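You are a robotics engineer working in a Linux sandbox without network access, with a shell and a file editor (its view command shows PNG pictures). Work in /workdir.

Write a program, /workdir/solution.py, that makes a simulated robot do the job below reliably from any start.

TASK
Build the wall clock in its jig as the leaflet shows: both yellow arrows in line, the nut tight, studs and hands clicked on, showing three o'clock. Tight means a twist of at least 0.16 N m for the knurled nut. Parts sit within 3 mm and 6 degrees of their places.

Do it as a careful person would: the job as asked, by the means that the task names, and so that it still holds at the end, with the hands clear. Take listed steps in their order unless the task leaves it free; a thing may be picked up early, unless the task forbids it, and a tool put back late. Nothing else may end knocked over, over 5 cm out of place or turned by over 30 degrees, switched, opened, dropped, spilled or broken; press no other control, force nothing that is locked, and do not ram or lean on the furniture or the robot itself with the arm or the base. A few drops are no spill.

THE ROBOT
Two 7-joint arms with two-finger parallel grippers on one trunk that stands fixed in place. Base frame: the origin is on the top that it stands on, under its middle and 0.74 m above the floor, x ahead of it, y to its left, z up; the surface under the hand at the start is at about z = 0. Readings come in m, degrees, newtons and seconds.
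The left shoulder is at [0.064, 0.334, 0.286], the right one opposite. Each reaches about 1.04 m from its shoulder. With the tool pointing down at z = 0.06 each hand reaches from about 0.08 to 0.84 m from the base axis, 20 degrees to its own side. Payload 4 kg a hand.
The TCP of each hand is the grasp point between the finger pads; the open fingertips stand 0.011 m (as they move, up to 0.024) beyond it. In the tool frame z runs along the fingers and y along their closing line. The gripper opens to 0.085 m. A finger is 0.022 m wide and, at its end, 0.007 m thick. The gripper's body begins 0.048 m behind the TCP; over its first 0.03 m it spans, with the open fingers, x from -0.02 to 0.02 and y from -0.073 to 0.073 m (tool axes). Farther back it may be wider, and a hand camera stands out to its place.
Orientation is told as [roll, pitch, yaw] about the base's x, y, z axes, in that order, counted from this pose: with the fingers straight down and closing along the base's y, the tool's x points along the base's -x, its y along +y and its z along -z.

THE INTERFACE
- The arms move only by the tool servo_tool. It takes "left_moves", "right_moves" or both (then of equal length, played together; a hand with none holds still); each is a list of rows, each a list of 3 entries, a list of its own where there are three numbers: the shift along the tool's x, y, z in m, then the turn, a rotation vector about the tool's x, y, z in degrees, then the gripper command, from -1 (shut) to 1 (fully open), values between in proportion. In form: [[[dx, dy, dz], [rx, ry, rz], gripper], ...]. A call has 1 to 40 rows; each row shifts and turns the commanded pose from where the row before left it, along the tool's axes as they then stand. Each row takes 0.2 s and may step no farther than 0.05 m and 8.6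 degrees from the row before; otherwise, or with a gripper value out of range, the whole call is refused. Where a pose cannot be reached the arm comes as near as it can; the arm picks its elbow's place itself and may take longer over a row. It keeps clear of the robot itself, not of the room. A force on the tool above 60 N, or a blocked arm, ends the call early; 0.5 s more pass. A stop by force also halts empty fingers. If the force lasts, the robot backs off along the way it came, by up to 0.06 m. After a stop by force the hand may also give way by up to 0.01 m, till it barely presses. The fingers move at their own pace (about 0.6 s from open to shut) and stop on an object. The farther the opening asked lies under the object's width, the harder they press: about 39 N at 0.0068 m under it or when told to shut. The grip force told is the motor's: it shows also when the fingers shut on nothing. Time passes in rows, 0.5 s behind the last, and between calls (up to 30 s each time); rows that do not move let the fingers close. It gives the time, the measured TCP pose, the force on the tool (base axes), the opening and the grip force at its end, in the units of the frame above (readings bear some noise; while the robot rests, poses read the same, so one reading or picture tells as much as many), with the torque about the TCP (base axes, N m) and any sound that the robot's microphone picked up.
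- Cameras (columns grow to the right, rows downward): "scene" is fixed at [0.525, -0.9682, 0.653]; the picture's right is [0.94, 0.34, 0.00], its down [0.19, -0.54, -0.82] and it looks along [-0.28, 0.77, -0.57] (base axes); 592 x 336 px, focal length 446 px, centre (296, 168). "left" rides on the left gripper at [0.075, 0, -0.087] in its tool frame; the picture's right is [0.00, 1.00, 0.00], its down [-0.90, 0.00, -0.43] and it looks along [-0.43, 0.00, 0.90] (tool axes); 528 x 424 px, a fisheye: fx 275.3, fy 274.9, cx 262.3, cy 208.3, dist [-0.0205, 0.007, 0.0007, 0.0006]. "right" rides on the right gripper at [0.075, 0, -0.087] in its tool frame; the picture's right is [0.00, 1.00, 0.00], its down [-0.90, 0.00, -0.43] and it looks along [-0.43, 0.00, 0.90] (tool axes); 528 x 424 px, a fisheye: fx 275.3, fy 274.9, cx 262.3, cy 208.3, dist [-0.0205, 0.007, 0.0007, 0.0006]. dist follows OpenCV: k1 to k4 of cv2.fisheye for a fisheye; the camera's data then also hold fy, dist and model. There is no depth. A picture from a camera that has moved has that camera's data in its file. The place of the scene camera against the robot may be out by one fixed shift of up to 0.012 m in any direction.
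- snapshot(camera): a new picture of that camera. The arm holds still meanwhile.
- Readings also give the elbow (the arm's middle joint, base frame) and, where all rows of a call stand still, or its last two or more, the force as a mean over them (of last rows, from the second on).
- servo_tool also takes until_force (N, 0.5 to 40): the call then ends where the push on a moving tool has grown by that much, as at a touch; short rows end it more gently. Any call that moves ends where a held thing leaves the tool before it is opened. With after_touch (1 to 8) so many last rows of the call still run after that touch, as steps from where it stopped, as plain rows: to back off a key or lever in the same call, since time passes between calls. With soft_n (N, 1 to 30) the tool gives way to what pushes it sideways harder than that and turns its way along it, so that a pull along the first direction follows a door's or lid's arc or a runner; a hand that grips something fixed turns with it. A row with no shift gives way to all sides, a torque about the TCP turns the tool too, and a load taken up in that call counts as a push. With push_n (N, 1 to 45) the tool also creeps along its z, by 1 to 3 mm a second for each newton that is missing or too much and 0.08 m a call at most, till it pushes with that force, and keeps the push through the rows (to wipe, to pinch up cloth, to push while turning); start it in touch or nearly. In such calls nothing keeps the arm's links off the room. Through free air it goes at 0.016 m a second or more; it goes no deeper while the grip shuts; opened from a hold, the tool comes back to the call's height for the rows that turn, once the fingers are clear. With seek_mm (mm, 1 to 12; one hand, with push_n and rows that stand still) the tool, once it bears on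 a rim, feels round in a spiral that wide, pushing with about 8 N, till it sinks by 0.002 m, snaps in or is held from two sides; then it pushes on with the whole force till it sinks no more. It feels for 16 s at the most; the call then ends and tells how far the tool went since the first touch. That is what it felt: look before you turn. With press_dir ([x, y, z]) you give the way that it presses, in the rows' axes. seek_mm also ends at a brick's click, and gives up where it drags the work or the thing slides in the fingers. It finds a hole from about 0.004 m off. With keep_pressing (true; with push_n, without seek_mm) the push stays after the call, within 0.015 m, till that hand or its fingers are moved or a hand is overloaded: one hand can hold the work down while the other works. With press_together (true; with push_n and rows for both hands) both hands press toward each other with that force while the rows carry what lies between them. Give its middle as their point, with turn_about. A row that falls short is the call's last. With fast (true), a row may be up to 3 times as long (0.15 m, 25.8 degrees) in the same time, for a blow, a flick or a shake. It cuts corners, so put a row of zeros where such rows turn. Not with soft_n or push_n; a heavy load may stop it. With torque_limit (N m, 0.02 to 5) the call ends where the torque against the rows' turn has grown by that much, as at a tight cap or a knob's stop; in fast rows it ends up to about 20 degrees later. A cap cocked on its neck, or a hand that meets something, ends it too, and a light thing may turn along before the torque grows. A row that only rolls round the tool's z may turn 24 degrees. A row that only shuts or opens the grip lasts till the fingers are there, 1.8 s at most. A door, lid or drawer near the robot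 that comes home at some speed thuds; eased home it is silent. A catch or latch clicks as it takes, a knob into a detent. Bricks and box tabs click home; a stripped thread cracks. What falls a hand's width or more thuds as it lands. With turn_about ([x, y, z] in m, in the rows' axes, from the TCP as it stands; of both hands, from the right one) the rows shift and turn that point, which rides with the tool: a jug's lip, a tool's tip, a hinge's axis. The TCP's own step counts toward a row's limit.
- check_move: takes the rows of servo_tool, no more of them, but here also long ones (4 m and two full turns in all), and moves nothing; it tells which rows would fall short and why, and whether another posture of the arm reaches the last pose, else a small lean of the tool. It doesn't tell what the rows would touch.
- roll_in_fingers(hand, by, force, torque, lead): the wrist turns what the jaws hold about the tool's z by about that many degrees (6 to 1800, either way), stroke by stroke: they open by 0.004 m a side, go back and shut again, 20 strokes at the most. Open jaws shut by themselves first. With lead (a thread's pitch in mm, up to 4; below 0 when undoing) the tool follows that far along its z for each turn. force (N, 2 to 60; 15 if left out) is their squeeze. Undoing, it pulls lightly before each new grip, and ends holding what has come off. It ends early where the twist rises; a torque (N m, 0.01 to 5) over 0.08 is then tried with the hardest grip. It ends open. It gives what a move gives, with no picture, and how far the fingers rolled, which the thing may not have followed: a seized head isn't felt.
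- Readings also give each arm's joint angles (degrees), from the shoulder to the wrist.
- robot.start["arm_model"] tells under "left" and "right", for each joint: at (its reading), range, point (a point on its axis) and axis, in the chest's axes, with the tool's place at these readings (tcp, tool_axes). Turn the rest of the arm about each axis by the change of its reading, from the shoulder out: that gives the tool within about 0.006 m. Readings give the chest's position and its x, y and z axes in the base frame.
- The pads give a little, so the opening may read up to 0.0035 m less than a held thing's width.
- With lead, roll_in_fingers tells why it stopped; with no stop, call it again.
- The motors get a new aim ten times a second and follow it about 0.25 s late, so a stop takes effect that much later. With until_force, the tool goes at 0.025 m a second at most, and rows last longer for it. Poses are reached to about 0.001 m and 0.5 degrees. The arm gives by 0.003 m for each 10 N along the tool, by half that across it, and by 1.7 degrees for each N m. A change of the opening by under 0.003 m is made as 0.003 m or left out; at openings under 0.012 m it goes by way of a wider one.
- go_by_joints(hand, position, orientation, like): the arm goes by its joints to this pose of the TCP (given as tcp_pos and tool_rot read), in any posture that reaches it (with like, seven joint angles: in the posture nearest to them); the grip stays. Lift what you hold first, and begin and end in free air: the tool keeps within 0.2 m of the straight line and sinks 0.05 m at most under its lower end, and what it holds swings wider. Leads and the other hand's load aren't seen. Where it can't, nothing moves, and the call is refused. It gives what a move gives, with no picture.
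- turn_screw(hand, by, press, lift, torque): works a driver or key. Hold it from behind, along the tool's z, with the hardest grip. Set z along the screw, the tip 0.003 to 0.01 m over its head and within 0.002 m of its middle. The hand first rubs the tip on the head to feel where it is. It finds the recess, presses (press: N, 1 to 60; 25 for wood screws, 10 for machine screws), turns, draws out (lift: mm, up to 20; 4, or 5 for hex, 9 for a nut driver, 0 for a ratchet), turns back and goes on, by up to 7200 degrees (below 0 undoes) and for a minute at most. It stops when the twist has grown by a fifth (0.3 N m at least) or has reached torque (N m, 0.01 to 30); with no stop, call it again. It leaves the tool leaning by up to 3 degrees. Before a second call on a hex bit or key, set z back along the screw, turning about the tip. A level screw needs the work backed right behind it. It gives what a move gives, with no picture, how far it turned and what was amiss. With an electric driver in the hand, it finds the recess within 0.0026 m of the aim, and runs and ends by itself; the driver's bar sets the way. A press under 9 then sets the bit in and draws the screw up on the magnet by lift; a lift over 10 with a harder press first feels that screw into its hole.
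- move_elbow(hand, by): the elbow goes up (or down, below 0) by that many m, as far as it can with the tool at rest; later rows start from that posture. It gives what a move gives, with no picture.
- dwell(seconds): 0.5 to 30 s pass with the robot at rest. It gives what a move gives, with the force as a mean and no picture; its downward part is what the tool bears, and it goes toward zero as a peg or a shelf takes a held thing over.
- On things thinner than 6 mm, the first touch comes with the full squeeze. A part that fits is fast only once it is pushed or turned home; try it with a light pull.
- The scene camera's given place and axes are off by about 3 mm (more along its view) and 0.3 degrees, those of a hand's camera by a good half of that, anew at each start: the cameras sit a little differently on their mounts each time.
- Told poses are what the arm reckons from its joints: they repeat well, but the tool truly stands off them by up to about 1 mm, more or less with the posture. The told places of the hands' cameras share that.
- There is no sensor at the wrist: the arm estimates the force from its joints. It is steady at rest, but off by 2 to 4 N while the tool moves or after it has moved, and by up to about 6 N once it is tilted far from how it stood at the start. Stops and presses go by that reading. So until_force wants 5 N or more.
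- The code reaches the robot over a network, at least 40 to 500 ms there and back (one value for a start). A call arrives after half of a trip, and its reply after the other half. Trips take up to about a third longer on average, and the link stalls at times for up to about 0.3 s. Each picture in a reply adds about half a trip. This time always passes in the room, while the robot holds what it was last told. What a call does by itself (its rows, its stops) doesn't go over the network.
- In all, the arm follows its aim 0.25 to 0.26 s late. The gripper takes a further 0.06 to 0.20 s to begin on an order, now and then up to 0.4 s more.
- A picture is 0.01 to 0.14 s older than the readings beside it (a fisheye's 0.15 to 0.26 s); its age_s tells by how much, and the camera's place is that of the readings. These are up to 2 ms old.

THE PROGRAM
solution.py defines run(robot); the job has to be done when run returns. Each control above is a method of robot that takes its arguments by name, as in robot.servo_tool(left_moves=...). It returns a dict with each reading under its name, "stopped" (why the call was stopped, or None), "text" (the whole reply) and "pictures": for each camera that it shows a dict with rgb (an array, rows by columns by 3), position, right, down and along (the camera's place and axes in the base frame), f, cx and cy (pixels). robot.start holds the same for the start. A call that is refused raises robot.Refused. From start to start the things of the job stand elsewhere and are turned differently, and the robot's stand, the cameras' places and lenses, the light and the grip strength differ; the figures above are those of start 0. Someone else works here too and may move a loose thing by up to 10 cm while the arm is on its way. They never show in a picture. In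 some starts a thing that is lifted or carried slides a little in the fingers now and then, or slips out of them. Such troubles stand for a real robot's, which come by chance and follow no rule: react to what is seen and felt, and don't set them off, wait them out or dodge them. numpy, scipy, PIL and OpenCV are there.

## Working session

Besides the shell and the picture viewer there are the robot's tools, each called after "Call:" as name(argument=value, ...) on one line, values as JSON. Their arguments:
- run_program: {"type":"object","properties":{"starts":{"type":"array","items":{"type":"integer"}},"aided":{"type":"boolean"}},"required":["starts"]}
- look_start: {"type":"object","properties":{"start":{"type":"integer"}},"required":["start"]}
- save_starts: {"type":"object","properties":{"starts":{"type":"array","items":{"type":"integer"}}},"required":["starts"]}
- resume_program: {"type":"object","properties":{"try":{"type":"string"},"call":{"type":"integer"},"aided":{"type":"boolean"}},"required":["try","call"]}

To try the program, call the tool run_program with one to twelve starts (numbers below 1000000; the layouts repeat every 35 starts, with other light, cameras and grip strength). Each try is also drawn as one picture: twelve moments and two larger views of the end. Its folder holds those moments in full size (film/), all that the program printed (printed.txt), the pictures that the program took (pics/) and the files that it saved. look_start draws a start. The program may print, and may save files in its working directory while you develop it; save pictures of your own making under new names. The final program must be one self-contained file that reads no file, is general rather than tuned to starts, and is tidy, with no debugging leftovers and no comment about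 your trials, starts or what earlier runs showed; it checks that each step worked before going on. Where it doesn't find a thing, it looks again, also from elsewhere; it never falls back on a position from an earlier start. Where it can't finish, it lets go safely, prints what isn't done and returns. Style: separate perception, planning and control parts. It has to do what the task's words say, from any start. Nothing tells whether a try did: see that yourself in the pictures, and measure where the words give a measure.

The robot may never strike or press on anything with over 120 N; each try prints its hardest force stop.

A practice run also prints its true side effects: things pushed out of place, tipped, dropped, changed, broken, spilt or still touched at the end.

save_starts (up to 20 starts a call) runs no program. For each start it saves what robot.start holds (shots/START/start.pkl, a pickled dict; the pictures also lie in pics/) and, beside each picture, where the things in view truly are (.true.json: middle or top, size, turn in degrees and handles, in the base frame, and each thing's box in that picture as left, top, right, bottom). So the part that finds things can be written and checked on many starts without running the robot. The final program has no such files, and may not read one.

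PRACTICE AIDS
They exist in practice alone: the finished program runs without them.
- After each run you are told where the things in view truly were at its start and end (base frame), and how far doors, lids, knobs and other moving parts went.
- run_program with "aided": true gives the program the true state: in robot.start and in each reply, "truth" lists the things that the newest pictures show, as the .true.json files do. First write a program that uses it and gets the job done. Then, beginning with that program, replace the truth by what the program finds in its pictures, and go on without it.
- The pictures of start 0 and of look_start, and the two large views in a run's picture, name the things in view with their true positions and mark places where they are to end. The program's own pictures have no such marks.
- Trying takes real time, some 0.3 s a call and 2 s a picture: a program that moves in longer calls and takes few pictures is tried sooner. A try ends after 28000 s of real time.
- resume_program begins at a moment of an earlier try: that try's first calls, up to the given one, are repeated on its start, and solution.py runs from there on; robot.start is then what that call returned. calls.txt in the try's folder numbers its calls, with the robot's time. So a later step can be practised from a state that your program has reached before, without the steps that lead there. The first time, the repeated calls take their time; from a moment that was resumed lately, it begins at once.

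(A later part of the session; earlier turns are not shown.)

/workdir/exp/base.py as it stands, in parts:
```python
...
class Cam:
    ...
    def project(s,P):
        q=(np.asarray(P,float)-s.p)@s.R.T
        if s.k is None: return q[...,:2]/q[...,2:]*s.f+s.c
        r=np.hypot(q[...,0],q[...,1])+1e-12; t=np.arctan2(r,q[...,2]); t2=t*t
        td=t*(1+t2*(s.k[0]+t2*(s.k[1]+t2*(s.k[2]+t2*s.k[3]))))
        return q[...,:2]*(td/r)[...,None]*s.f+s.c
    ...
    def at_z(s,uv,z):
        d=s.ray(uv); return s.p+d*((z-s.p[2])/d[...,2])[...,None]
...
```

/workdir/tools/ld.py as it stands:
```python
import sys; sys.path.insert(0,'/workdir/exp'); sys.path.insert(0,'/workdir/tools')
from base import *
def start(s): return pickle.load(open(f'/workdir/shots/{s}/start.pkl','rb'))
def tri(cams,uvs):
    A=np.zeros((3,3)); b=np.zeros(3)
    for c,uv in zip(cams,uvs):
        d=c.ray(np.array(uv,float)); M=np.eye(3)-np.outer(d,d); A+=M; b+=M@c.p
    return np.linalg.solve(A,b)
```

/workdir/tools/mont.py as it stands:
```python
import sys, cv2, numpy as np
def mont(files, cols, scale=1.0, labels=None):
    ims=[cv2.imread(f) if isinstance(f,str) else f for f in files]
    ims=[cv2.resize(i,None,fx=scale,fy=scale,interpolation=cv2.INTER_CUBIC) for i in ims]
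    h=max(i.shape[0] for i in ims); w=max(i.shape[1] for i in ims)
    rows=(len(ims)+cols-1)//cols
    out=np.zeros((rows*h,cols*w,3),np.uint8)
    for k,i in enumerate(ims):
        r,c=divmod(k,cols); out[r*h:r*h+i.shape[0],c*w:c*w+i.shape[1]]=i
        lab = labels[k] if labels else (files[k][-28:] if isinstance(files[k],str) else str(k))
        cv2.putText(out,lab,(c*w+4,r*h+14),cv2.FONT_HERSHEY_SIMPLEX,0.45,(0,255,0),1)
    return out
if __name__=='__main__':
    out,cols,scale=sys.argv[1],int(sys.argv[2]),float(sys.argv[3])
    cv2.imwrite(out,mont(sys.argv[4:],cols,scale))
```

Call:
run_program(starts=[0], aided=true)

```text
start 0: the program ran to its end; ended at 74 s after 52 calls; force stops 0; side effects: none; picture: runs/005_start0/film.png
truly, at the start (base frame, m): clock movement middle [0.059, -0.157, 0.026], turned -17.0 degrees; rubber washer middle [0.356, -0.302, 0.019], turned -45.0 degrees; poured disc middle [0.214, 0.066, 0.057], turned -20.0 degrees; steel washer middle [0.392, -0.339, 0.019], turned -45.0 degrees; knurled nut middle [0.467, -0.342, 0.012], turned 41.0 degrees; hour hand middle [0.408, -0.296, 0.022], turned -51.0 degrees; minute hand middle [0.471, -0.287, 0.018], turned -135.0 degrees; gold hour stud middle [0.26, -0.408, 0.008], turned -149.0 degrees; white hour stud middle [0.216, -0.215, 0.006], turned -86.0 degrees; white hour stud middle [0.629, -0.381, 0.006], turned 169.0 degrees; gold hour stud middle [0.204, -0.339, 0.008], turned 172.0 degrees; white hour stud middle [0.434, -0.006, 0.006], turned 36.0 degrees; white hour stud middle [0.321, -0.37, 0.006], turned -72.0 degrees; gold hour stud middle [0.687, -0.23, 0.008], turned -142.0 degrees; white hour stud middle [0.691, -0.112, 0.006],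 turned 11.0 degrees; white hour stud middle [0.574, -0.308, 0.006], turned -75.0 degrees
truly, at the end (base frame, m): clock movement middle [0.059, -0.157, 0.026], turned -17.0 degrees; rubber washer middle [0.356, -0.302, 0.019], turned -45.0 degrees; poured disc middle [0.214, 0.066, 0.057], turned -20.0 degrees; steel washer middle [0.392, -0.339, 0.019], turned -45.0 degrees; knurled nut middle [0.467, -0.342, 0.012], turned 41.0 degrees; hour hand middle [0.408, -0.296, 0.022], turned -51.0 degrees; minute hand middle [0.471, -0.287, 0.018], turned -135.0 degrees; gold hour stud middle [0.26, -0.408, 0.008], turned -149.0 degrees; white hour stud middle [0.216, -0.215, 0.006], turned -86.0 degrees; white hour stud middle [0.629, -0.381, 0.006], turned 169.0 degrees; gold hour stud middle [0.204, -0.339, 0.008], turned 172.0 degrees; white hour stud middle [0.434, -0.006, 0.006], turned 36.0 degrees; white hour stud middle [0.321, -0.37, 0.006], turned -72.0 degrees; gold hour stud middle [0.687, -0.23, 0.008], turned -142.0 degrees; white hour stud middle [0.691, -0.112, 0.006], turned 11.0 degrees; white hour stud middle [0.574, -0.308, 0.006], turned -75.0 degrees
ove [ 0.3056 -0.1464  0.1395] err mm [ 0.1 -0.5  0.9] deg 0.26 F [-0.8, -1.4, 0.7] stop None q [32.2, 6.4, 0.4, 143.6, -23.1, 11.9, -144.7] t 30.2
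right move [0.1861 0.0177 0.1587] err mm [-0.3  0.7 -0.7] deg 0.42 F [1.8, -2.5, -0.2] stop None q [110.8, 12.4, 43.2, 132.9, -14.9, 19.2, -176.7] t 32.9
right move [0.2165 0.0802 0.1531] err mm [ 0.2 -0.8 -0. ] deg 0.51 F [0.1, -2.4, 1.0] stop None q [90.9, 40.2, 34.9, 86.3, -17.5, 75.1, -153.0] t 35.1
right move [ 0.25 -0.15  0.2 ] err mm [1.1 1.  0.4] deg 0.3 F [0.7, -2.4, 0.1] stop None q [77.4, 1.8, 35.6, 127.1, -1.3, 51.4, -100.7] t 38.0
right move [ 0.0555 -0.1541  0.082 ] err mm [57.1  3.  35.6] deg 5.8 F [-0.8, -2.1, 0.6] stop None q [10.3, 27.3, -83.2, 144.9, 44.2, 41.3, -174.9] t 46.0
right move [ 0.0758 -0.1555  0.0798] err mm [34.7  5.  35.8] deg 50.65 F [-0.8, -3.5, 0.1] stop None q [9.3, 31.7, -86.2, 144.9, 47.3, 43.6, -175.4] t 47.1
right move [ 0.0552 -0.1596  0.082 ] err mm [50.5  9.9 30.9] deg 69.41 F [-0.3, -2.8, 2.1] stop None q [12.2, 34.3, -86.9, 145.0, 49.7, 45.7, -172.7] t 48.4
right move [ 0.25 -0.3   0.2 ] err mm [-0.5 -0.9  0.4] deg 0.36 F [1.3, -1.3, -0.4] stop None q [-60.4, 48.1, -119.0, 134.3, 41.7, 77.8, -80.1] t 51.7
right move [ 0.3046 -0.3753  0.0408] err mm [-0.8  0.6 -0.3] deg 0.33 F [0.0, -1.9, 2.5] stop None q [-58.8, 73.3, -90.5, 141.3, 79.2, 77.4, -63.4] t 53.5
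right move [ 0.3157 -0.3536  0.0408] err mm [ 0.5 -0.3 -0.2] deg 0.15 F [1.4, -2.8, -1.3] stop None q [-53.5, 64.8, -82.3, 139.5, 78.4, 66.5, -153.9] t 56.8
right move [ 0.2633 -0.4181  0.0525] err mm [0.3 0.2 0.2] deg 0.47 F [0.2, -2.7, 0.2] stop None q [-88.7, 89.6, -94.7, 124.9, 58.8, 83.9, -107.8] t 58.6
right move [ 0.38 -0.4   0.2 ] err mm [-0.6  0.5 -0.7] deg 0.51 F [-0.1, -1.9, 1.3] stop None q [-66.0, 54.0, -101.1, 115.3, 53.1, 84.0, -140.4] t 61.2
right move [ 0.3963 -0.3511  0.0903] err mm [1.4 0.2 0.1] deg 0.31 F [0.4, -2.7, 0.7] stop None q [-78.5, 67.9, -85.2, 130.8, 68.0, 43.6, -165.1] t 63.8
right move [ 0.42 -0.3   0.2 ] err mm [-1.4  0.2  1.3] deg 0.3 F [-0.4, -1.1, 0.3] stop None q [-47.6, 47.1, -90.4, 109.8, 48.8, 76.7, -147.6] t 66.0
right move [ 0.5   -0.186  0.077] err mm [ 0.3  0.  -1.4] deg 0.33 F [1.1, -2.4, 0.5] stop None q [-10.5, 59.8, -65.4, 95.5, 62.7, 76.3, -162.6] t 67.8
right grip 0.05 -> 0.0501 0.1 F [1.2, -2.5, 0.4] None
right grip 0.025 -> 0.0252 0.0 F [1.2, -2.6, 0.4] None
right grip 0.012 -> 0.012 0.0 F [1.1, -2.4, 0.4] None
right grip 0.0 -> 0.0 30.0 F [1.2, -2.7, 0.5] None
```

```bash
cd /workdir; head -16 runs/005_start0/printed.txt | cut -c1-170; cat >> tools/ld.py <<'E'
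from mont import mont
def load(run,name): return pickle.load(open(f'/workdir/runs/{run}/{name}.pkl','rb'))
def cam(run,name): return Cam(load(run,name)['pic'])
def bgr(c,gain=None):
    im=c.rgb[...,::-1].astype(np.float32)
    if gain is None: gain=min(2.5,200/np.percentile(im,97))
    return np.clip(im*gain,0,255).astype(np.uint8)
def ortho(c,ctr,yaw,half,z,res=0.0002,gain=None):
    """top view; picture up = direction yaw"""
    hx,hy=(half,half) if np.isscalar(half) else half
    X,Y=np.meshgrid(np.arange(-hx,hx,res),-np.arange(-hy,hy,res))
    up=np.array([np.cos(np.radians(yaw)),np.sin(np.radians(yaw)),0]); rt=np.array([up[1],-up[0],0])
    P=np.array([ctr[0],ctr[1],z])+X[...,None]*rt+Y[...,None]*up
    m=c.project(P).astype(np.float32)
    return cv2.remap(bgr(c,gain),m[...,0],m[...,1],cv2.INTER_CUBIC)
E
python3 - <<'E'
import sys; sys.path.insert(0,'/workdir/tools')
from ld import *
r='005_start0'
n=['tray45','tray135','trayside','rack','jig45','jig135','jigfar','disc1','disc2']
cv2.imwrite('v/a.png',mont([bgr(cam(r,k)) for k in n],3,1.1,n))
n=['mov140','mov185','mov215','white1','white2','gold1','grip25','grip12','grip0']
cv2.imwrite('v/b.png',mont([bgr(cam(r,k)) for k in n],3,1.1,n))
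E
```

```text
left move [0.35 0.3  0.4 ] err mm [ 1.2 -0.7  0.3] deg 0.32 F [0.1, -0.6, 0.2] stop None q [18.9, -3.5, 11.9, 92.7, 1.0, 90.6, 128.2] t 3.4
right move [ 0.38 -0.4   0.25] err mm [-0.9  0.5 -0.2] deg 0.36 F [1.3, -1.4, 0.4] stop None q [2.2, 6.5, 16.5, 111.1, -2.1, 63.0, -119.9] t 5.2
right move [ 0.4317 -0.2983  0.0754] err mm [ 1.7 -0.6 -0.2] deg 0.24 F [-0.3, -1.3, 0.1] stop None q [18.6, 34.1, 12.8, 110.7, -0.9, 44.0, -141.6] t 7.1
right move [ 0.4083 -0.2983  0.0754] err mm [-0.5  0.4  0.2] deg 0.14 F [1.7, -2.6, 0.8] stop None q [9.2, 26.0, -4.9, 128.9, 30.1, 22.6, -86.1] t 10.4
right move [ 0.4083 -0.3217  0.0754] err mm [-0.1 -0.3  0.2] deg 0.39 F [-0.3, -1.3, -0.3] stop None q [-41.7, 35.5, -49.2, 129.3, 48.6, 25.3, 0.8] t 13.7
right move [ 0.4283 -0.3243  0.0754] err mm [ 0.6 -0.2  0.2] deg 0.56 F [-1.0, -1.2, 1.9] stop None q [-48.6, 57.8, -71.6, 112.1, 52.1, 59.8, 73.6] t 16.6
right move [ 0.3391 -0.1242  0.121 ] err mm [-0.5  0.1 -1.1] deg 0.25 F [-0.6, -2.8, -0.7] stop None q [-15.2, 43.6, -72.0, 119.6, 47.6, 52.9, 37.1] t 18.9
right move [ 0.3292 -0.1228  0.121 ] err mm [ 0.2 -0.1 -0.5] deg 0.27 F [0.8, -2.5, 1.3] stop None q [-0.5, 26.4, -49.0, 125.5, 34.9, 36.2, -27.9] t 21.8
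right move [ 0.3292 -0.1112  0.121 ] err mm [0.3 0.6 0.6] deg 0.16 F [0.0, -1.3, 0.8] stop None q [28.2, 22.8, -20.1, 120.4, 20.6, 39.9, -107.8] t 25.1
right move [ 0.3408 -0.1112  0.121 ] err mm [-0.3  0.3 -0.6] deg 0.21 F [-1.3, -1.6, 0.7] stop None q [43.7, 25.2, 7.0, 114.1, -2.8, 46.3, -170.2] t 28.4
right move [ 0.3056 -0.1464  0.1395] err mm [ 0.1 -0.5  0.9] deg 0.26 F [-0.8, -1.4, 0.7] stop None q [32.2, 6.4, 0.4, 143.6, -23.1, 11.9, -144.7] t 30.2
right move [0.1861 0.0177 0.1587] err mm [-0.3  0.7 -0.7] deg 0.42 F [1.8, -2.5, -0.2] stop None q [110.8, 12.4, 43.2, 132.9, -14.9, 19.2, -176.7] t 32.9
right move [0.2165 0.0802 0.1531] err mm [ 0.2 -0.8 -0. ] deg 0.51 F [0.1, -2.4, 1.0] stop None q [90.9, 40.2, 34.9, 86.3, -17.5, 75.1, -153.0] t 35.1
right move [ 0.25 -0.15  0.2 ] err mm [1.1 1.  0.4] deg 0.3 F [0.7, -2.4, 0.1] stop None q [77.4, 1.8, 35.6, 127.1, -1.3, 51.4, -100.7] t 38.0
right move [ 0.0555 -0.1541  0.082 ] err mm [57.1  3.  35.6] deg 5.8 F [-0.8, -2.1, 0.6] stop None q [10.3, 27.3, -83.2, 144.9, 44.2, 41.3, -174.9] t 46.0
right move [ 0.0758 -0.1555  0.0798] err mm [34.7  5.  35.8] deg 50.65 F [-0.8, -3.5, 0.1] stop None q [9.3, 31.7, -86.2, 144.9, 47.3, 43.6, -175.4] t 47.1
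```

View /workdir/v/a.png

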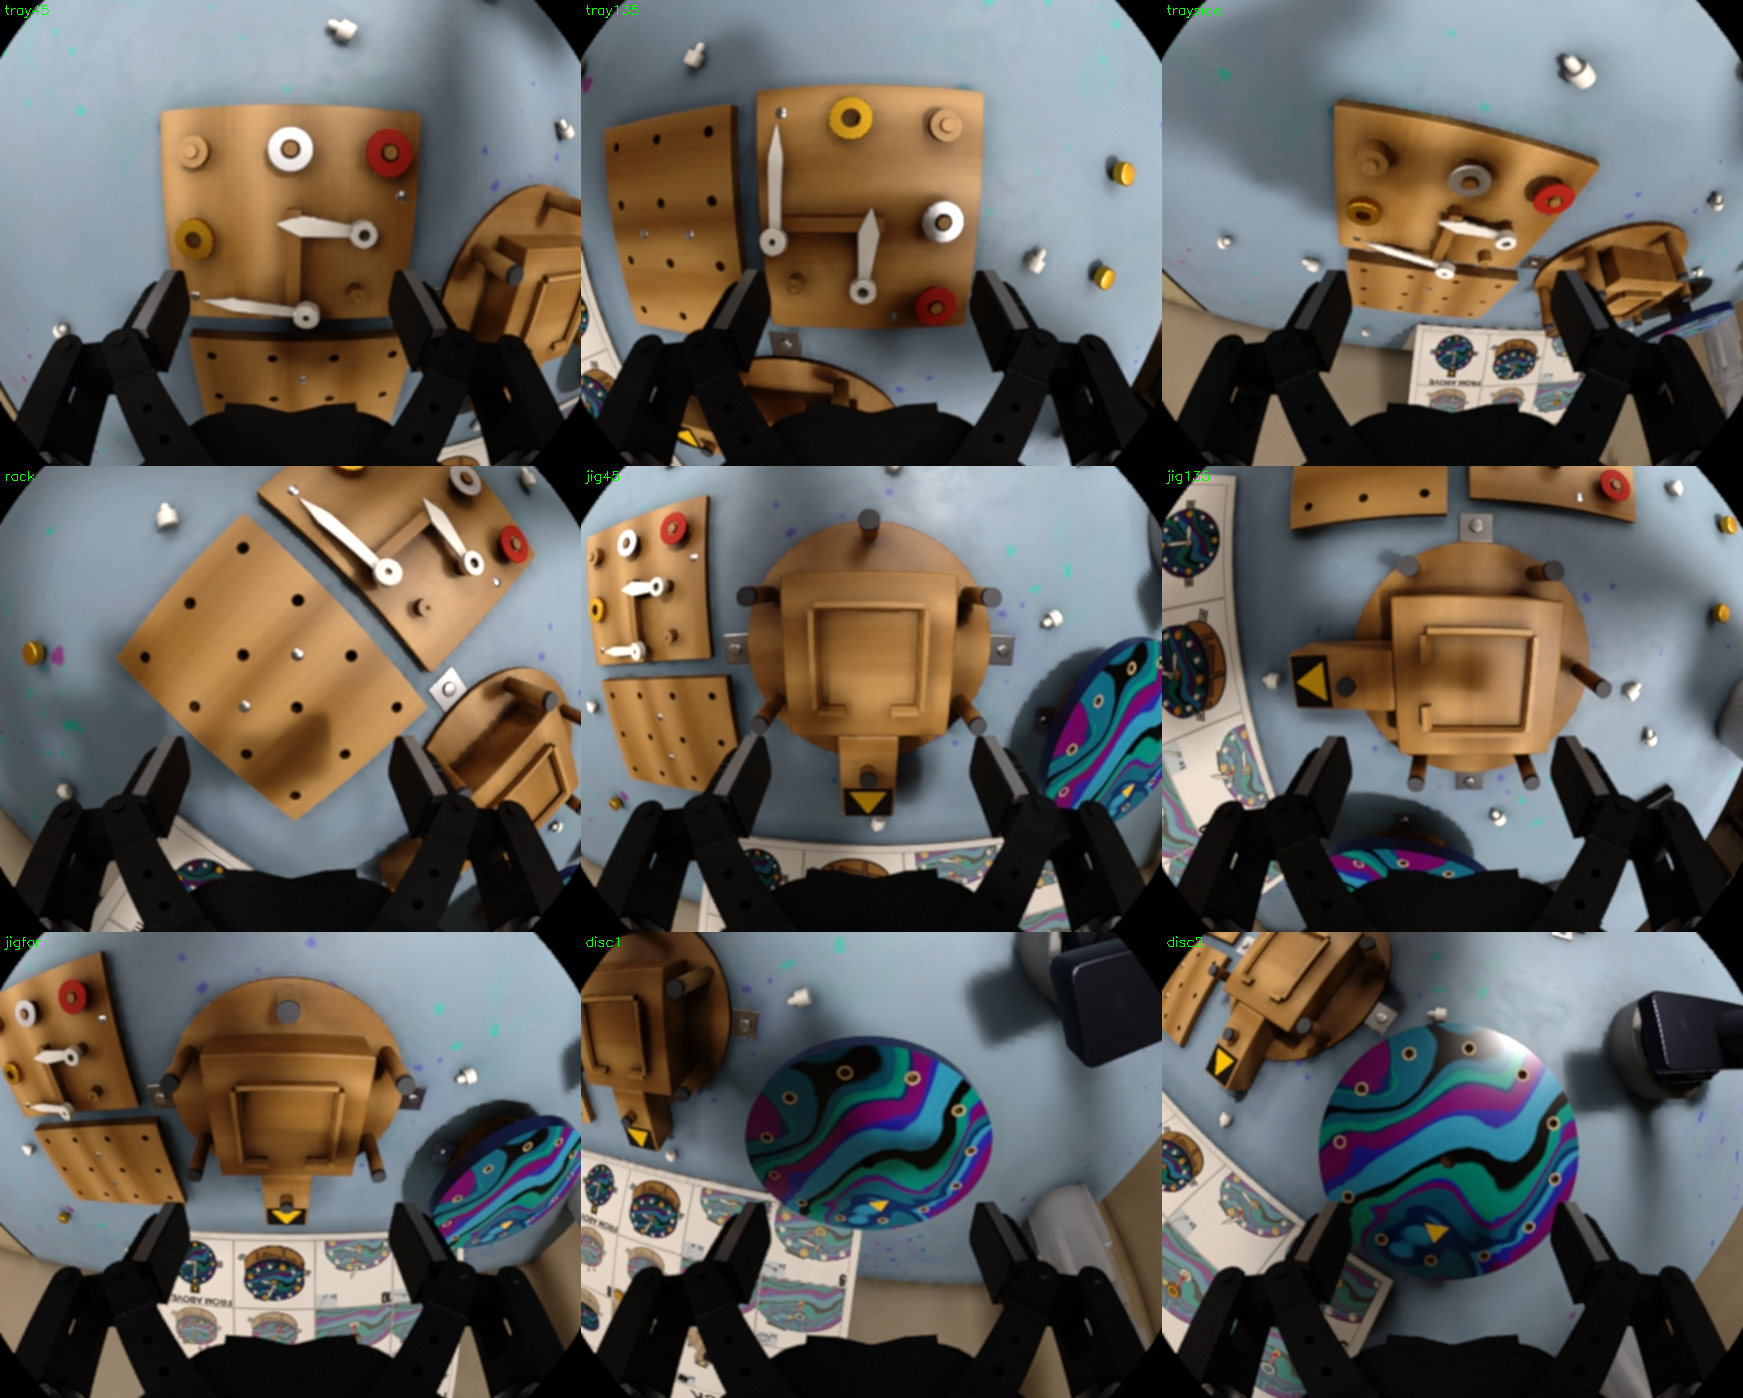

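View /workdir/v/b.png

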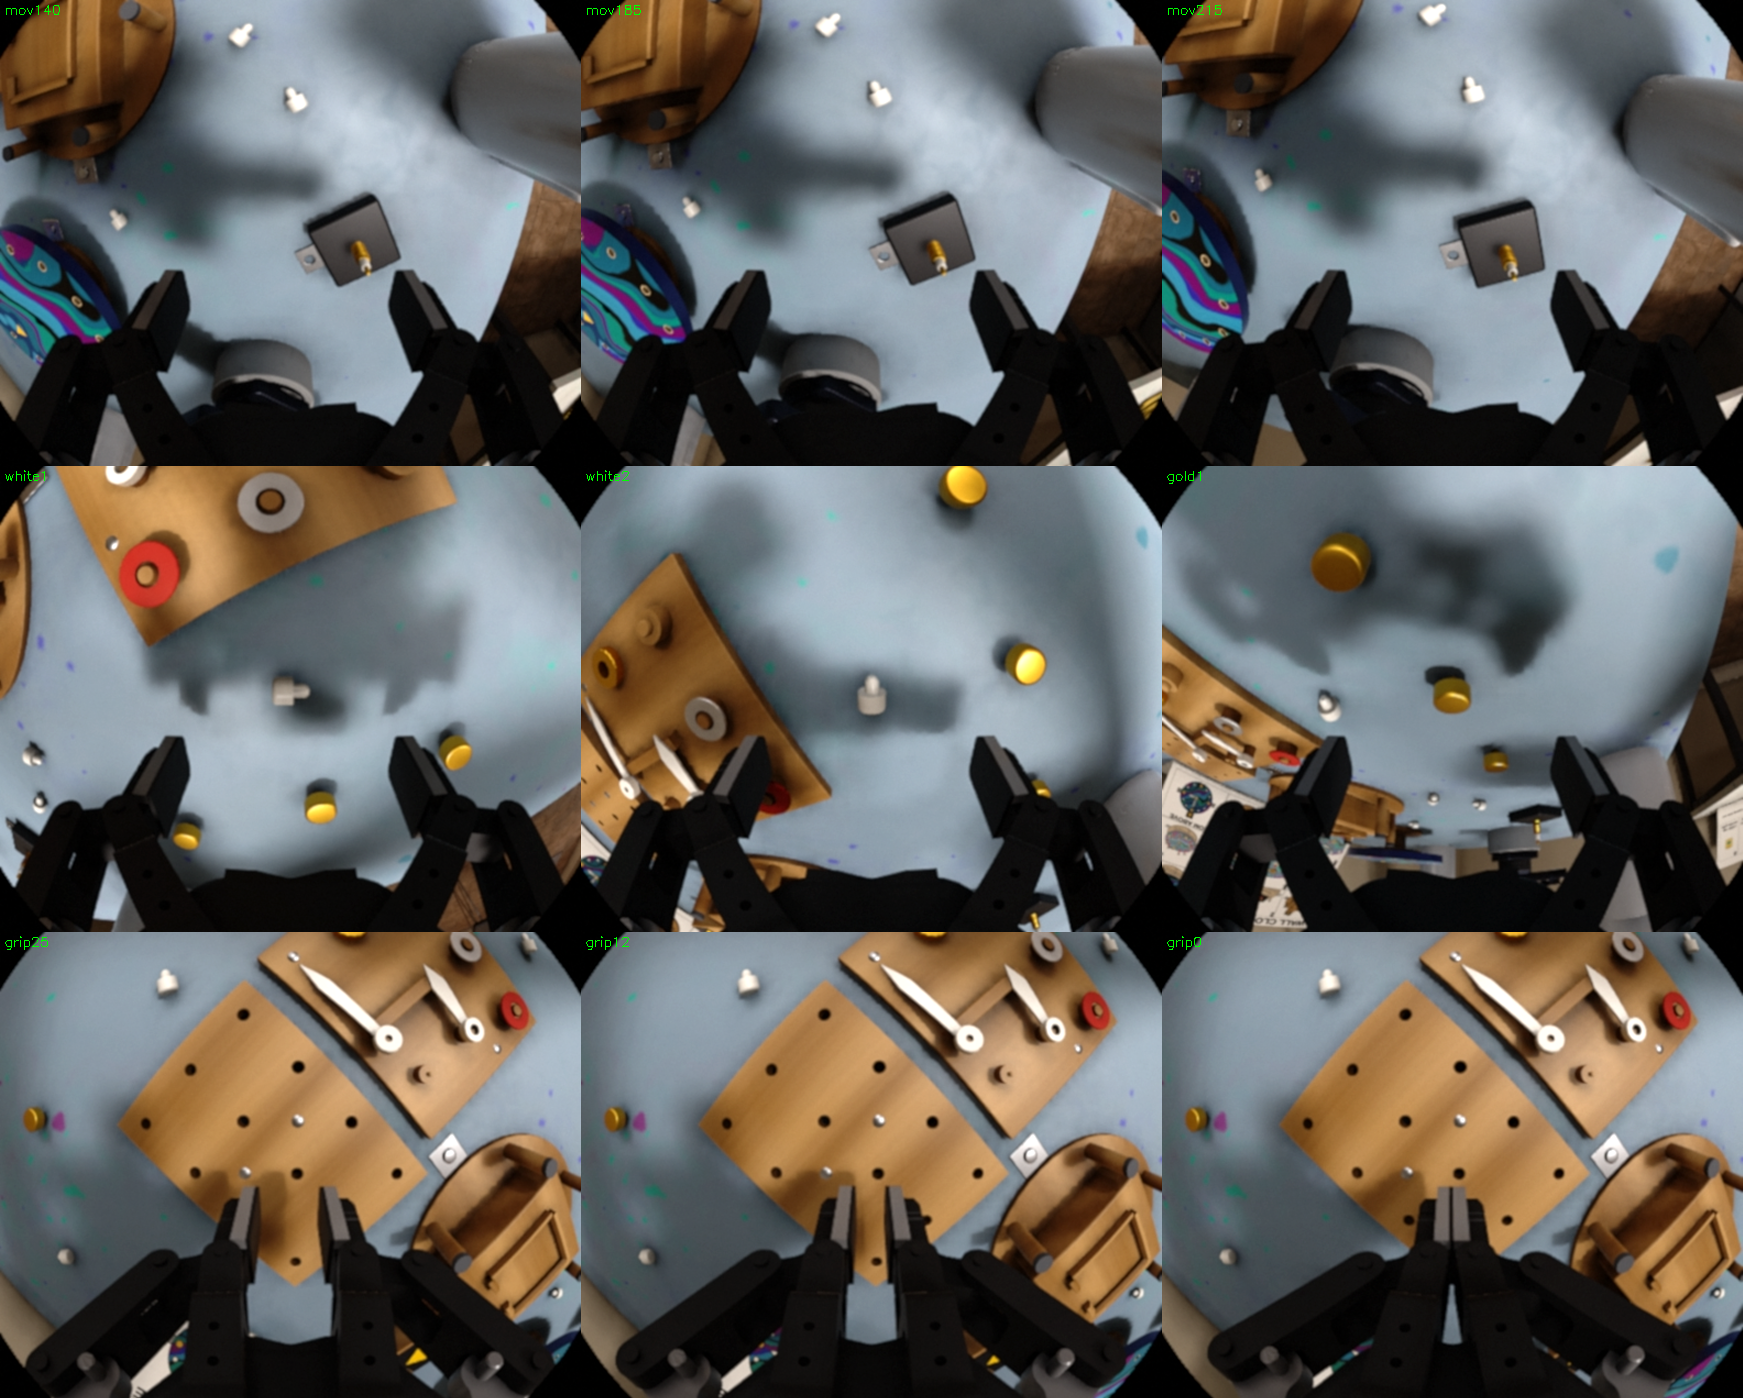

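```bash
cd /workdir; cat >> tools/ld.py <<'E'
def grid(im,half,res,step=0.01):
    im=im.copy(); hx,hy=(half,half) if np.isscalar(half) else half
    for k in range(-30,31):
        x=int(round((k*step+hx)/res)); y=int(round((hy-k*step)/res))
        if 0<=x<im.shape[1]: cv2.putText(im,str(int(round(k*step*1000))),(x-8,im.shape[0]-4),0,0.35,(0,255,255))
        if 0<=y<im.shape[0]: cv2.putText(im,str(int(round(k*step*1000))),(0,y+3),0,0.35,(0,255,255))
        for j in range(-30,31):
            cv2.drawMarker(im,(x,int(round((hy-j*step)/res))),(0,255,0),cv2.MARKER_CROSS,5)
    return im
def crop(c,P,n=40,k=8,gain=None):
    u=c.project(np.array(P)); x,y=int(u[0]),int(u[1])
    im=cv2.copyMakeBorder(bgr(c,gain),n,n,n,n,0)[y:y+2*n,x:x+2*n]
    return cv2.resize(im,None,fx=k,fy=k,interpolation=cv2.INTER_CUBIC)
E
python3 - <<'E'
import sys; sys.path.insert(0,'/workdir/tools')
from ld import *
r='005_start0'
ims=[grid(ortho(cam(r,k),(0.3253,-0.1273),45,(0.11,0.13),0.05,0.0003),(0.11,0.13),0.0003) for k in ('jig45','jig225')]
cv2.imwrite('v/a.png',mont(ims,2))
ims=[grid(ortho(cam(r,k),(0.4243,-0.3111),45,(0.09,0.08),0.02,0.00022),(0.09,0.08),0.00022) for k in ('tray45','tray225')]
cv2.imwrite('v/b.png',mont(ims,2))
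E
```

```text
(no output)
```

View /workdir/v/a.png

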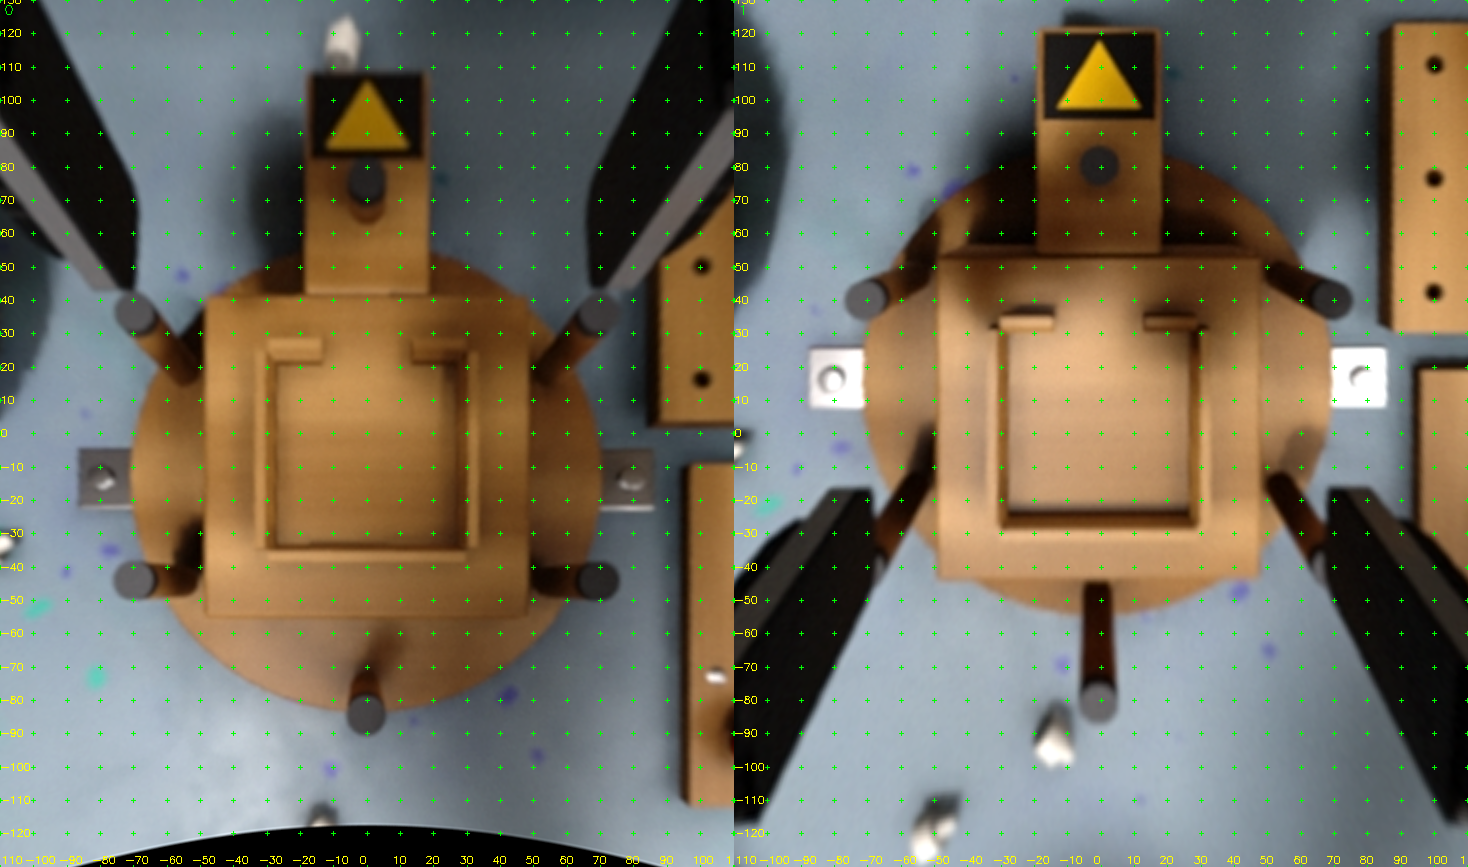

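View /workdir/v/b.png

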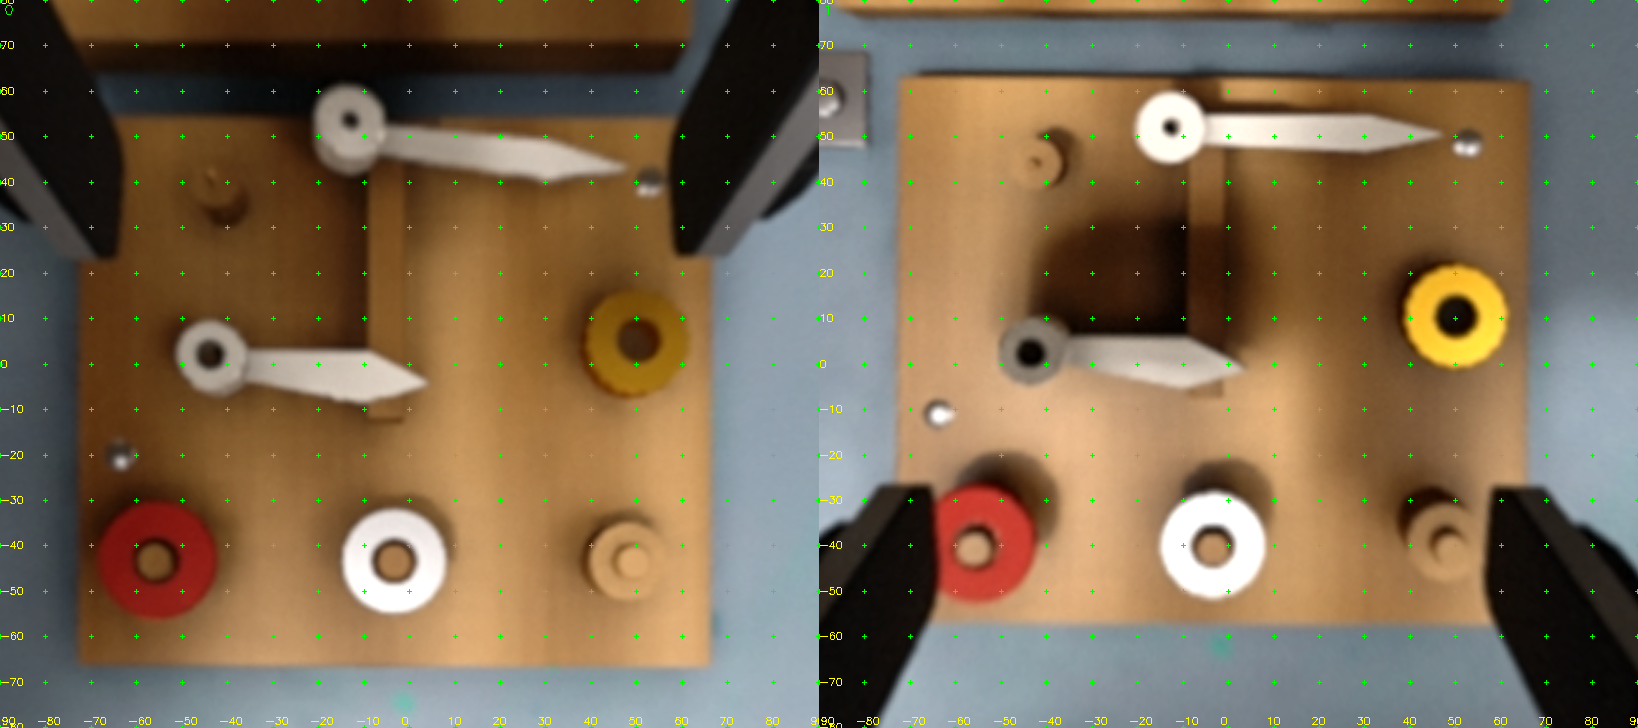

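```bash
cd /workdir; python3 - <<'E'
import sys; sys.path.insert(0,'/workdir/tools')
from ld import *
for s in range(35):
    p=start(s)['pictures']['scene']; print(s,np.round(p['position'],2),np.round(p['along'],2),round(p['f']),end=' | ')
ims=[bgr(Cam(start(s)['pictures']['scene'])) for s in range(13,35) if s!=21]
cv2.imwrite('v/a.png',mont(ims[:20],4,0.75,[str(s) for s in range(13,35) if s!=21]))
E
```

```text
0 [ 0.52 -0.97  0.65] [-0.28  0.77 -0.57] 446 | 1 [ 0.22 -1.19  0.42] [ 0.04  0.96 -0.29] 462 | 2 [-0.17 -0.11  1.03] [ 0.41 -0.07 -0.91] 462 | 3 [ 0.44 -0.82  0.71] [-0.16  0.71 -0.69] 458 | 4 [-0.25 -0.1   0.91] [ 0.61 -0.1  -0.79] 462 | 5 [ 0.27 -0.38  1.1 ] [ 0.16  0.2  -0.97] 462 | 6 [ 0.74 -0.88  0.63] [-0.42  0.73 -0.53] 462 | 7 [ 0.67 -0.86  0.63] [-0.44  0.69 -0.57] 438 | 8 [ 0.71 -1.01  0.35] [-0.47  0.85 -0.25] 462 | 9 [-0.22 -0.39  0.79] [ 0.42  0.58 -0.69] 401 | 10 [-0.24 -0.13  0.91] [ 0.59 -0.01 -0.8 ] 462 | 11 [-0.39 -0.44  0.63] [ 0.61  0.62 -0.5 ] 446 | 12 [-0.04 -0.08  1.07] [ 0.3  -0.09 -0.95] 462 | 13 [ 0.39 -1.01  0.55] [-0.12  0.87 -0.48] 462 | 14 [-0.27 -0.06  0.94] [ 0.59 -0.09 -0.81] 462 | 15 [ 0.59 -0.86  0.75] [-0.31  0.66 -0.68] 443 | 16 [ 0.81 -1.01  0.32] [-0.57  0.8  -0.21] 462 | 17 [ 0.53 -0.92  0.7 ] [-0.28  0.7  -0.66] 454 | 18 [ 0.26 -0.98  0.7 ] [ 0.    0.81 -0.59] 462 | 19 [ 0.31 -1.07  0.54] [-0.01  0.9  -0.43] 462 | 20 [-0.03 -0.09  1.06] [ 0.33 -0.09 -0.94] 459 | 21 [-0.34 -0.34  0.84] [ 0.52  0.48 -0.7 ] 462 | 22 [ 0.36 -1.01  0.63] [-0.12  0.84 -0.53] 462 | 23 [ 0.57 -0.96  0.7 ] [-0.34  0.72 -0.6 ] 455 | 24 [ 0.7  -0.86  0.73] [-0.31  0.71 -0.63] 456 | 25 [ 0.73 -0.99  0.39] [-0.48  0.82 -0.31] 446 | 26 [ 0.57 -0.9   0.75] [-0.33  0.68 -0.65] 462 | 27 [ 0.25 -0.94  0.74] [ 0.04  0.76 -0.65] 433 | 28 [ 0.67 -0.97  0.46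] [-0.4   0.84 -0.37] 462 | 29 [-0.3  -0.04  0.96] [ 0.56 -0.23 -0.79] 462 | 30 [ 0.52 -0.97  0.76] [-0.29  0.7  -0.65] 444 | 31 [ 0.73 -0.83  0.63] [-0.51  0.65 -0.56] 440 | 32 [ 0.34 -1.02  0.63] [-0.05  0.85 -0.52] 462 | 33 [-0.06 -0.08  1.08] [ 0.3  -0.13 -0.95] 462 | 34 [-0.28 -0.15  0.87] [ 0.63 -0.03 -0.77] 442 | 
```

View /workdir/v/a.png

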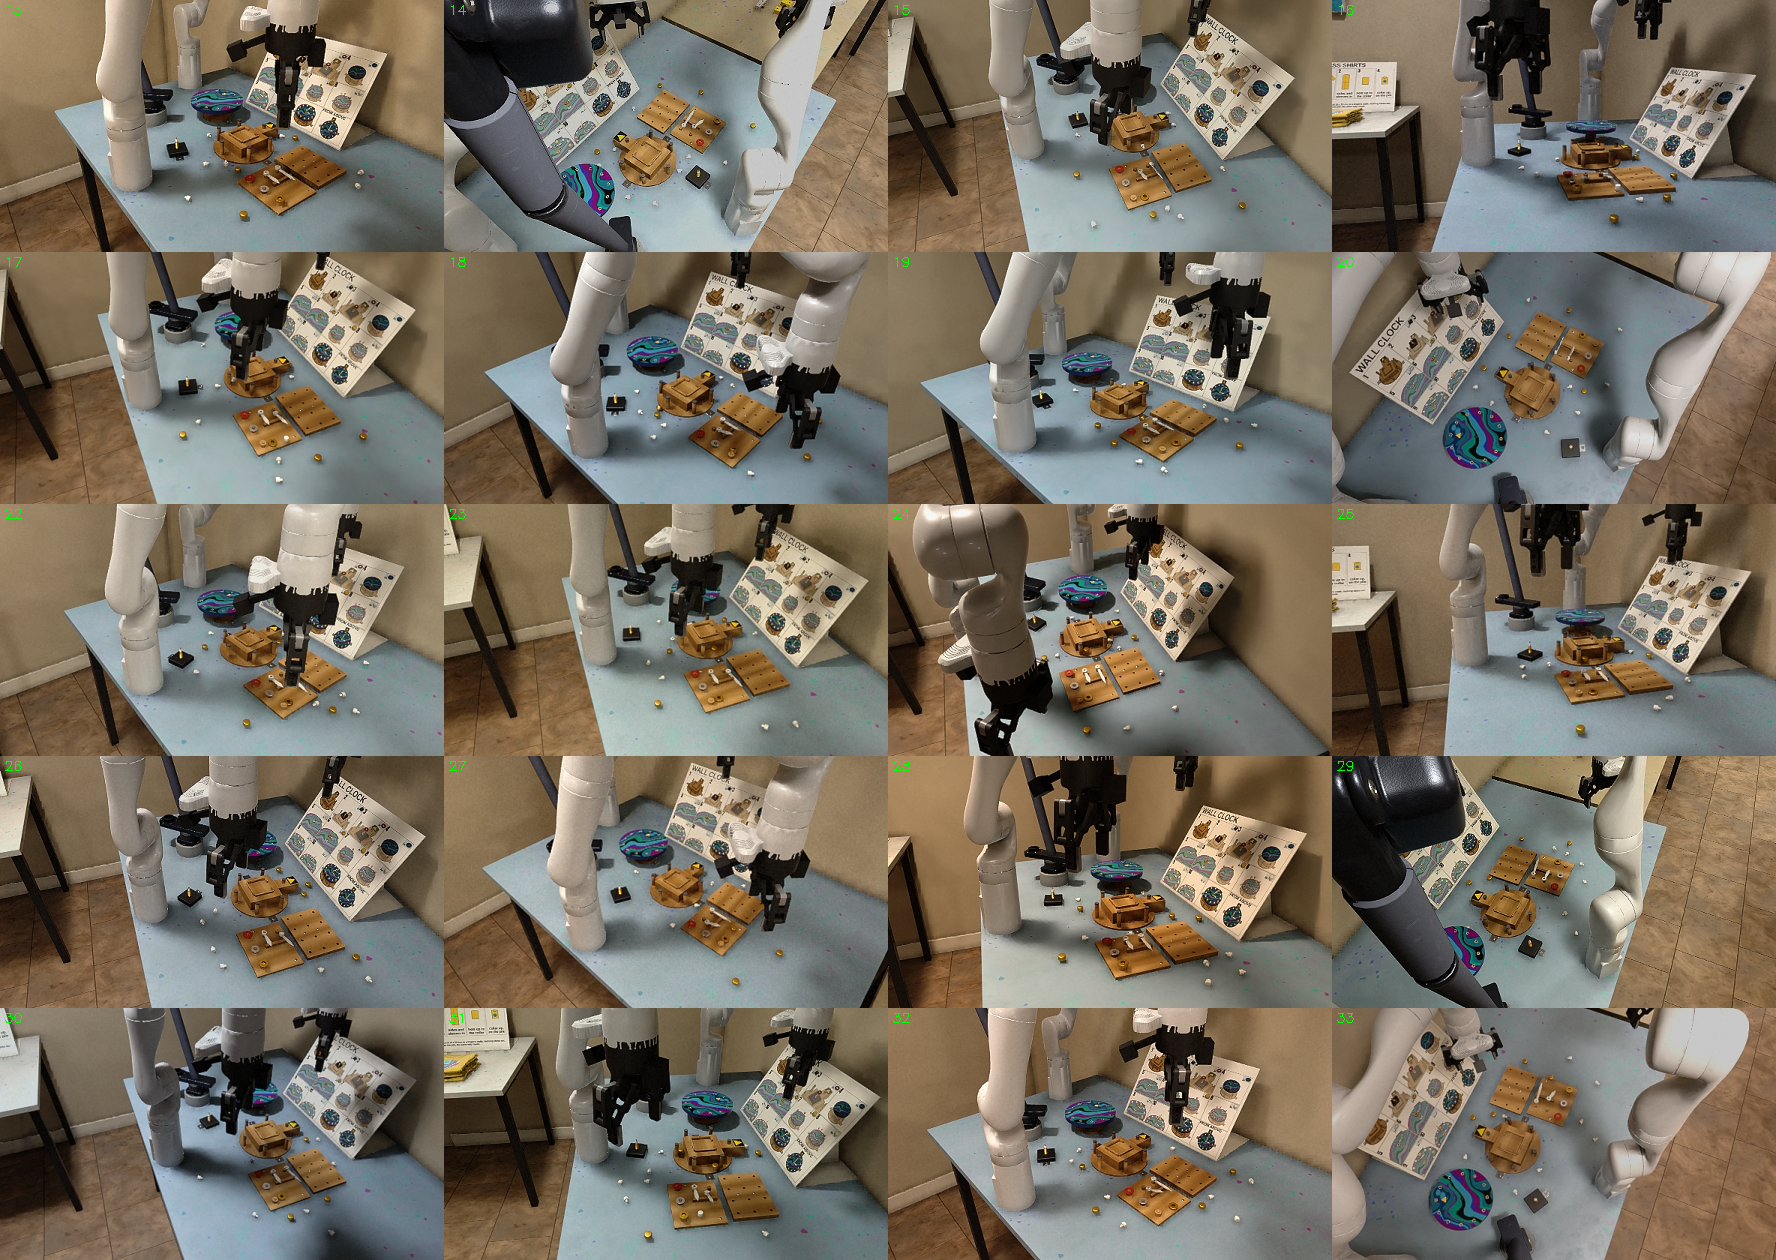

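View /workdir/runs/005_start0/film.png

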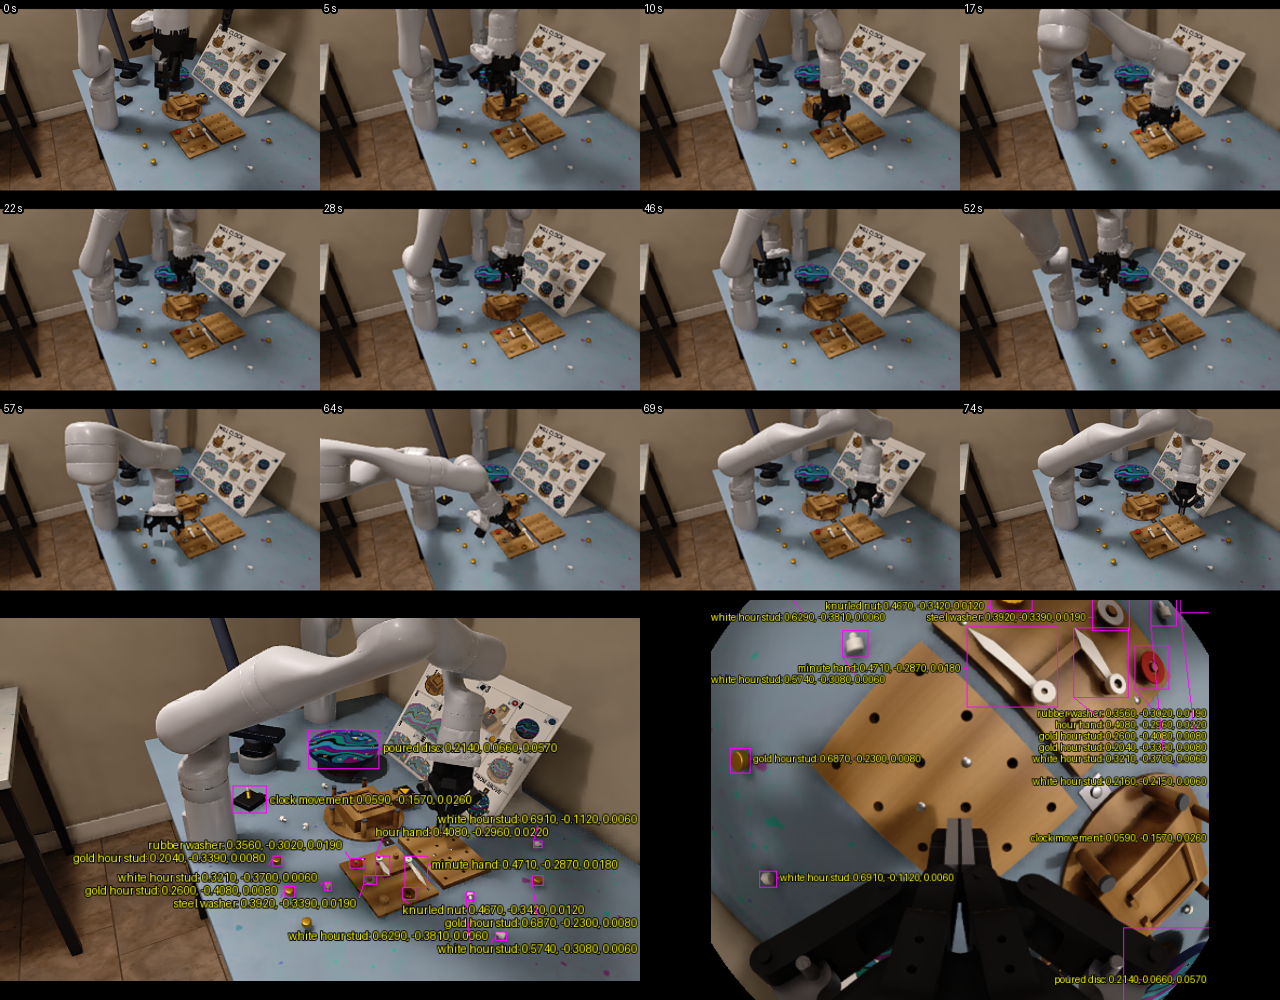

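```bash
cd /workdir; python3 - <<'E'
import sys; sys.path.insert(0,'/workdir/tools')
from ld import *
# orthographic-like side views of the hand and mast from the scene cameras
def plane(c,o,ax,ay,hx,hy,res):
    X,Y=np.meshgrid(np.arange(-hx,hx,res),-np.arange(-hy,hy,res))
    P=np.array(o)+X[...,None]*np.array(ax)+Y[...,None]*np.array(ay)
    m=c.project(P).astype(np.float32)
    im=cv2.remap(bgr(c),m[...,0],m[...,1],cv2.INTER_CUBIC)
    im=(255*(im/255.)**0.6).astype(np.uint8)
    return grid(im,(hx,hy),res,0.02 if res<0.001 else 0.05)
ims=[];lab=[]
for s in (1,13,19):
    d=start(s); c=Cam(d['pictures']['scene']); t=np.array(d['right_tcp_pos'])
    ims.append(plane(c,t+[0,0,0.08],[1,0,0],[0,0,1],0.14,0.14,0.0005)); lab.append('hand xz %d'%s)
d=start(8); c=Cam(d['pictures']['scene']); ims.append(plane(c,[0,0,0.3],[0.87,0.49,0],[0,0,1],0.35,0.35,0.00125)); lab.append('mast 8')
d=start(11); c=Cam(d['pictures']['scene']); ims.append(plane(c,[0,0,0.3],[0.75,-0.66,0],[0,0,1],0.35,0.35,0.00125)); lab.append('mast 11')
d=start(5); c=Cam(d['pictures']['scene']); ims.append(plane(c,[0,0,0.08],[0,-1,0],[1,0,0],0.14,0.14,0.0005)); lab.append('foot 5')
cv2.imwrite('v/a.png',mont(ims,3,1,lab))
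d=start(5); c=Cam(d['pictures']['scene'])
print('table far edge',c.at_z(np.array([[50,24],[500,70],[500,300],[20,100]],float),0))
d=start(9); c=Cam(d['pictures']['scene'])
print('C corners',c.at_z(np.array([[101,132],[304,59],[215,335],[590,245]],float),0))
d=start(1); c=Cam(d['pictures']['scene'])
print('A corners',c.at_z(np.array([[53,190],[240,148],[590,209]],float),0))
E
```

```text
table far edge [[ 0.16111552  0.57341857  0.        ]
 [ 1.02970101 -0.25535775  0.        ]
 [ 0.62865803 -0.67558796  0.        ]
 [-0.00895035  0.42655703  0.        ]]
C corners [[-0.14215856  0.76496011  0.        ]
 [ 0.6486492   0.75992494  0.        ]
 [-0.15210343 -0.01850606  0.        ]
 [ 0.66987301 -0.34775483  0.        ]]
A corners [[-3.85341833e-01  3.32465219e-02  0.00000000e+00]
 [ 9.21753291e-02  4.80587781e-01  0.00000000e+00]
 [ 9.89086080e-01 -1.69569021e-01 -5.55111512e-17]]
```

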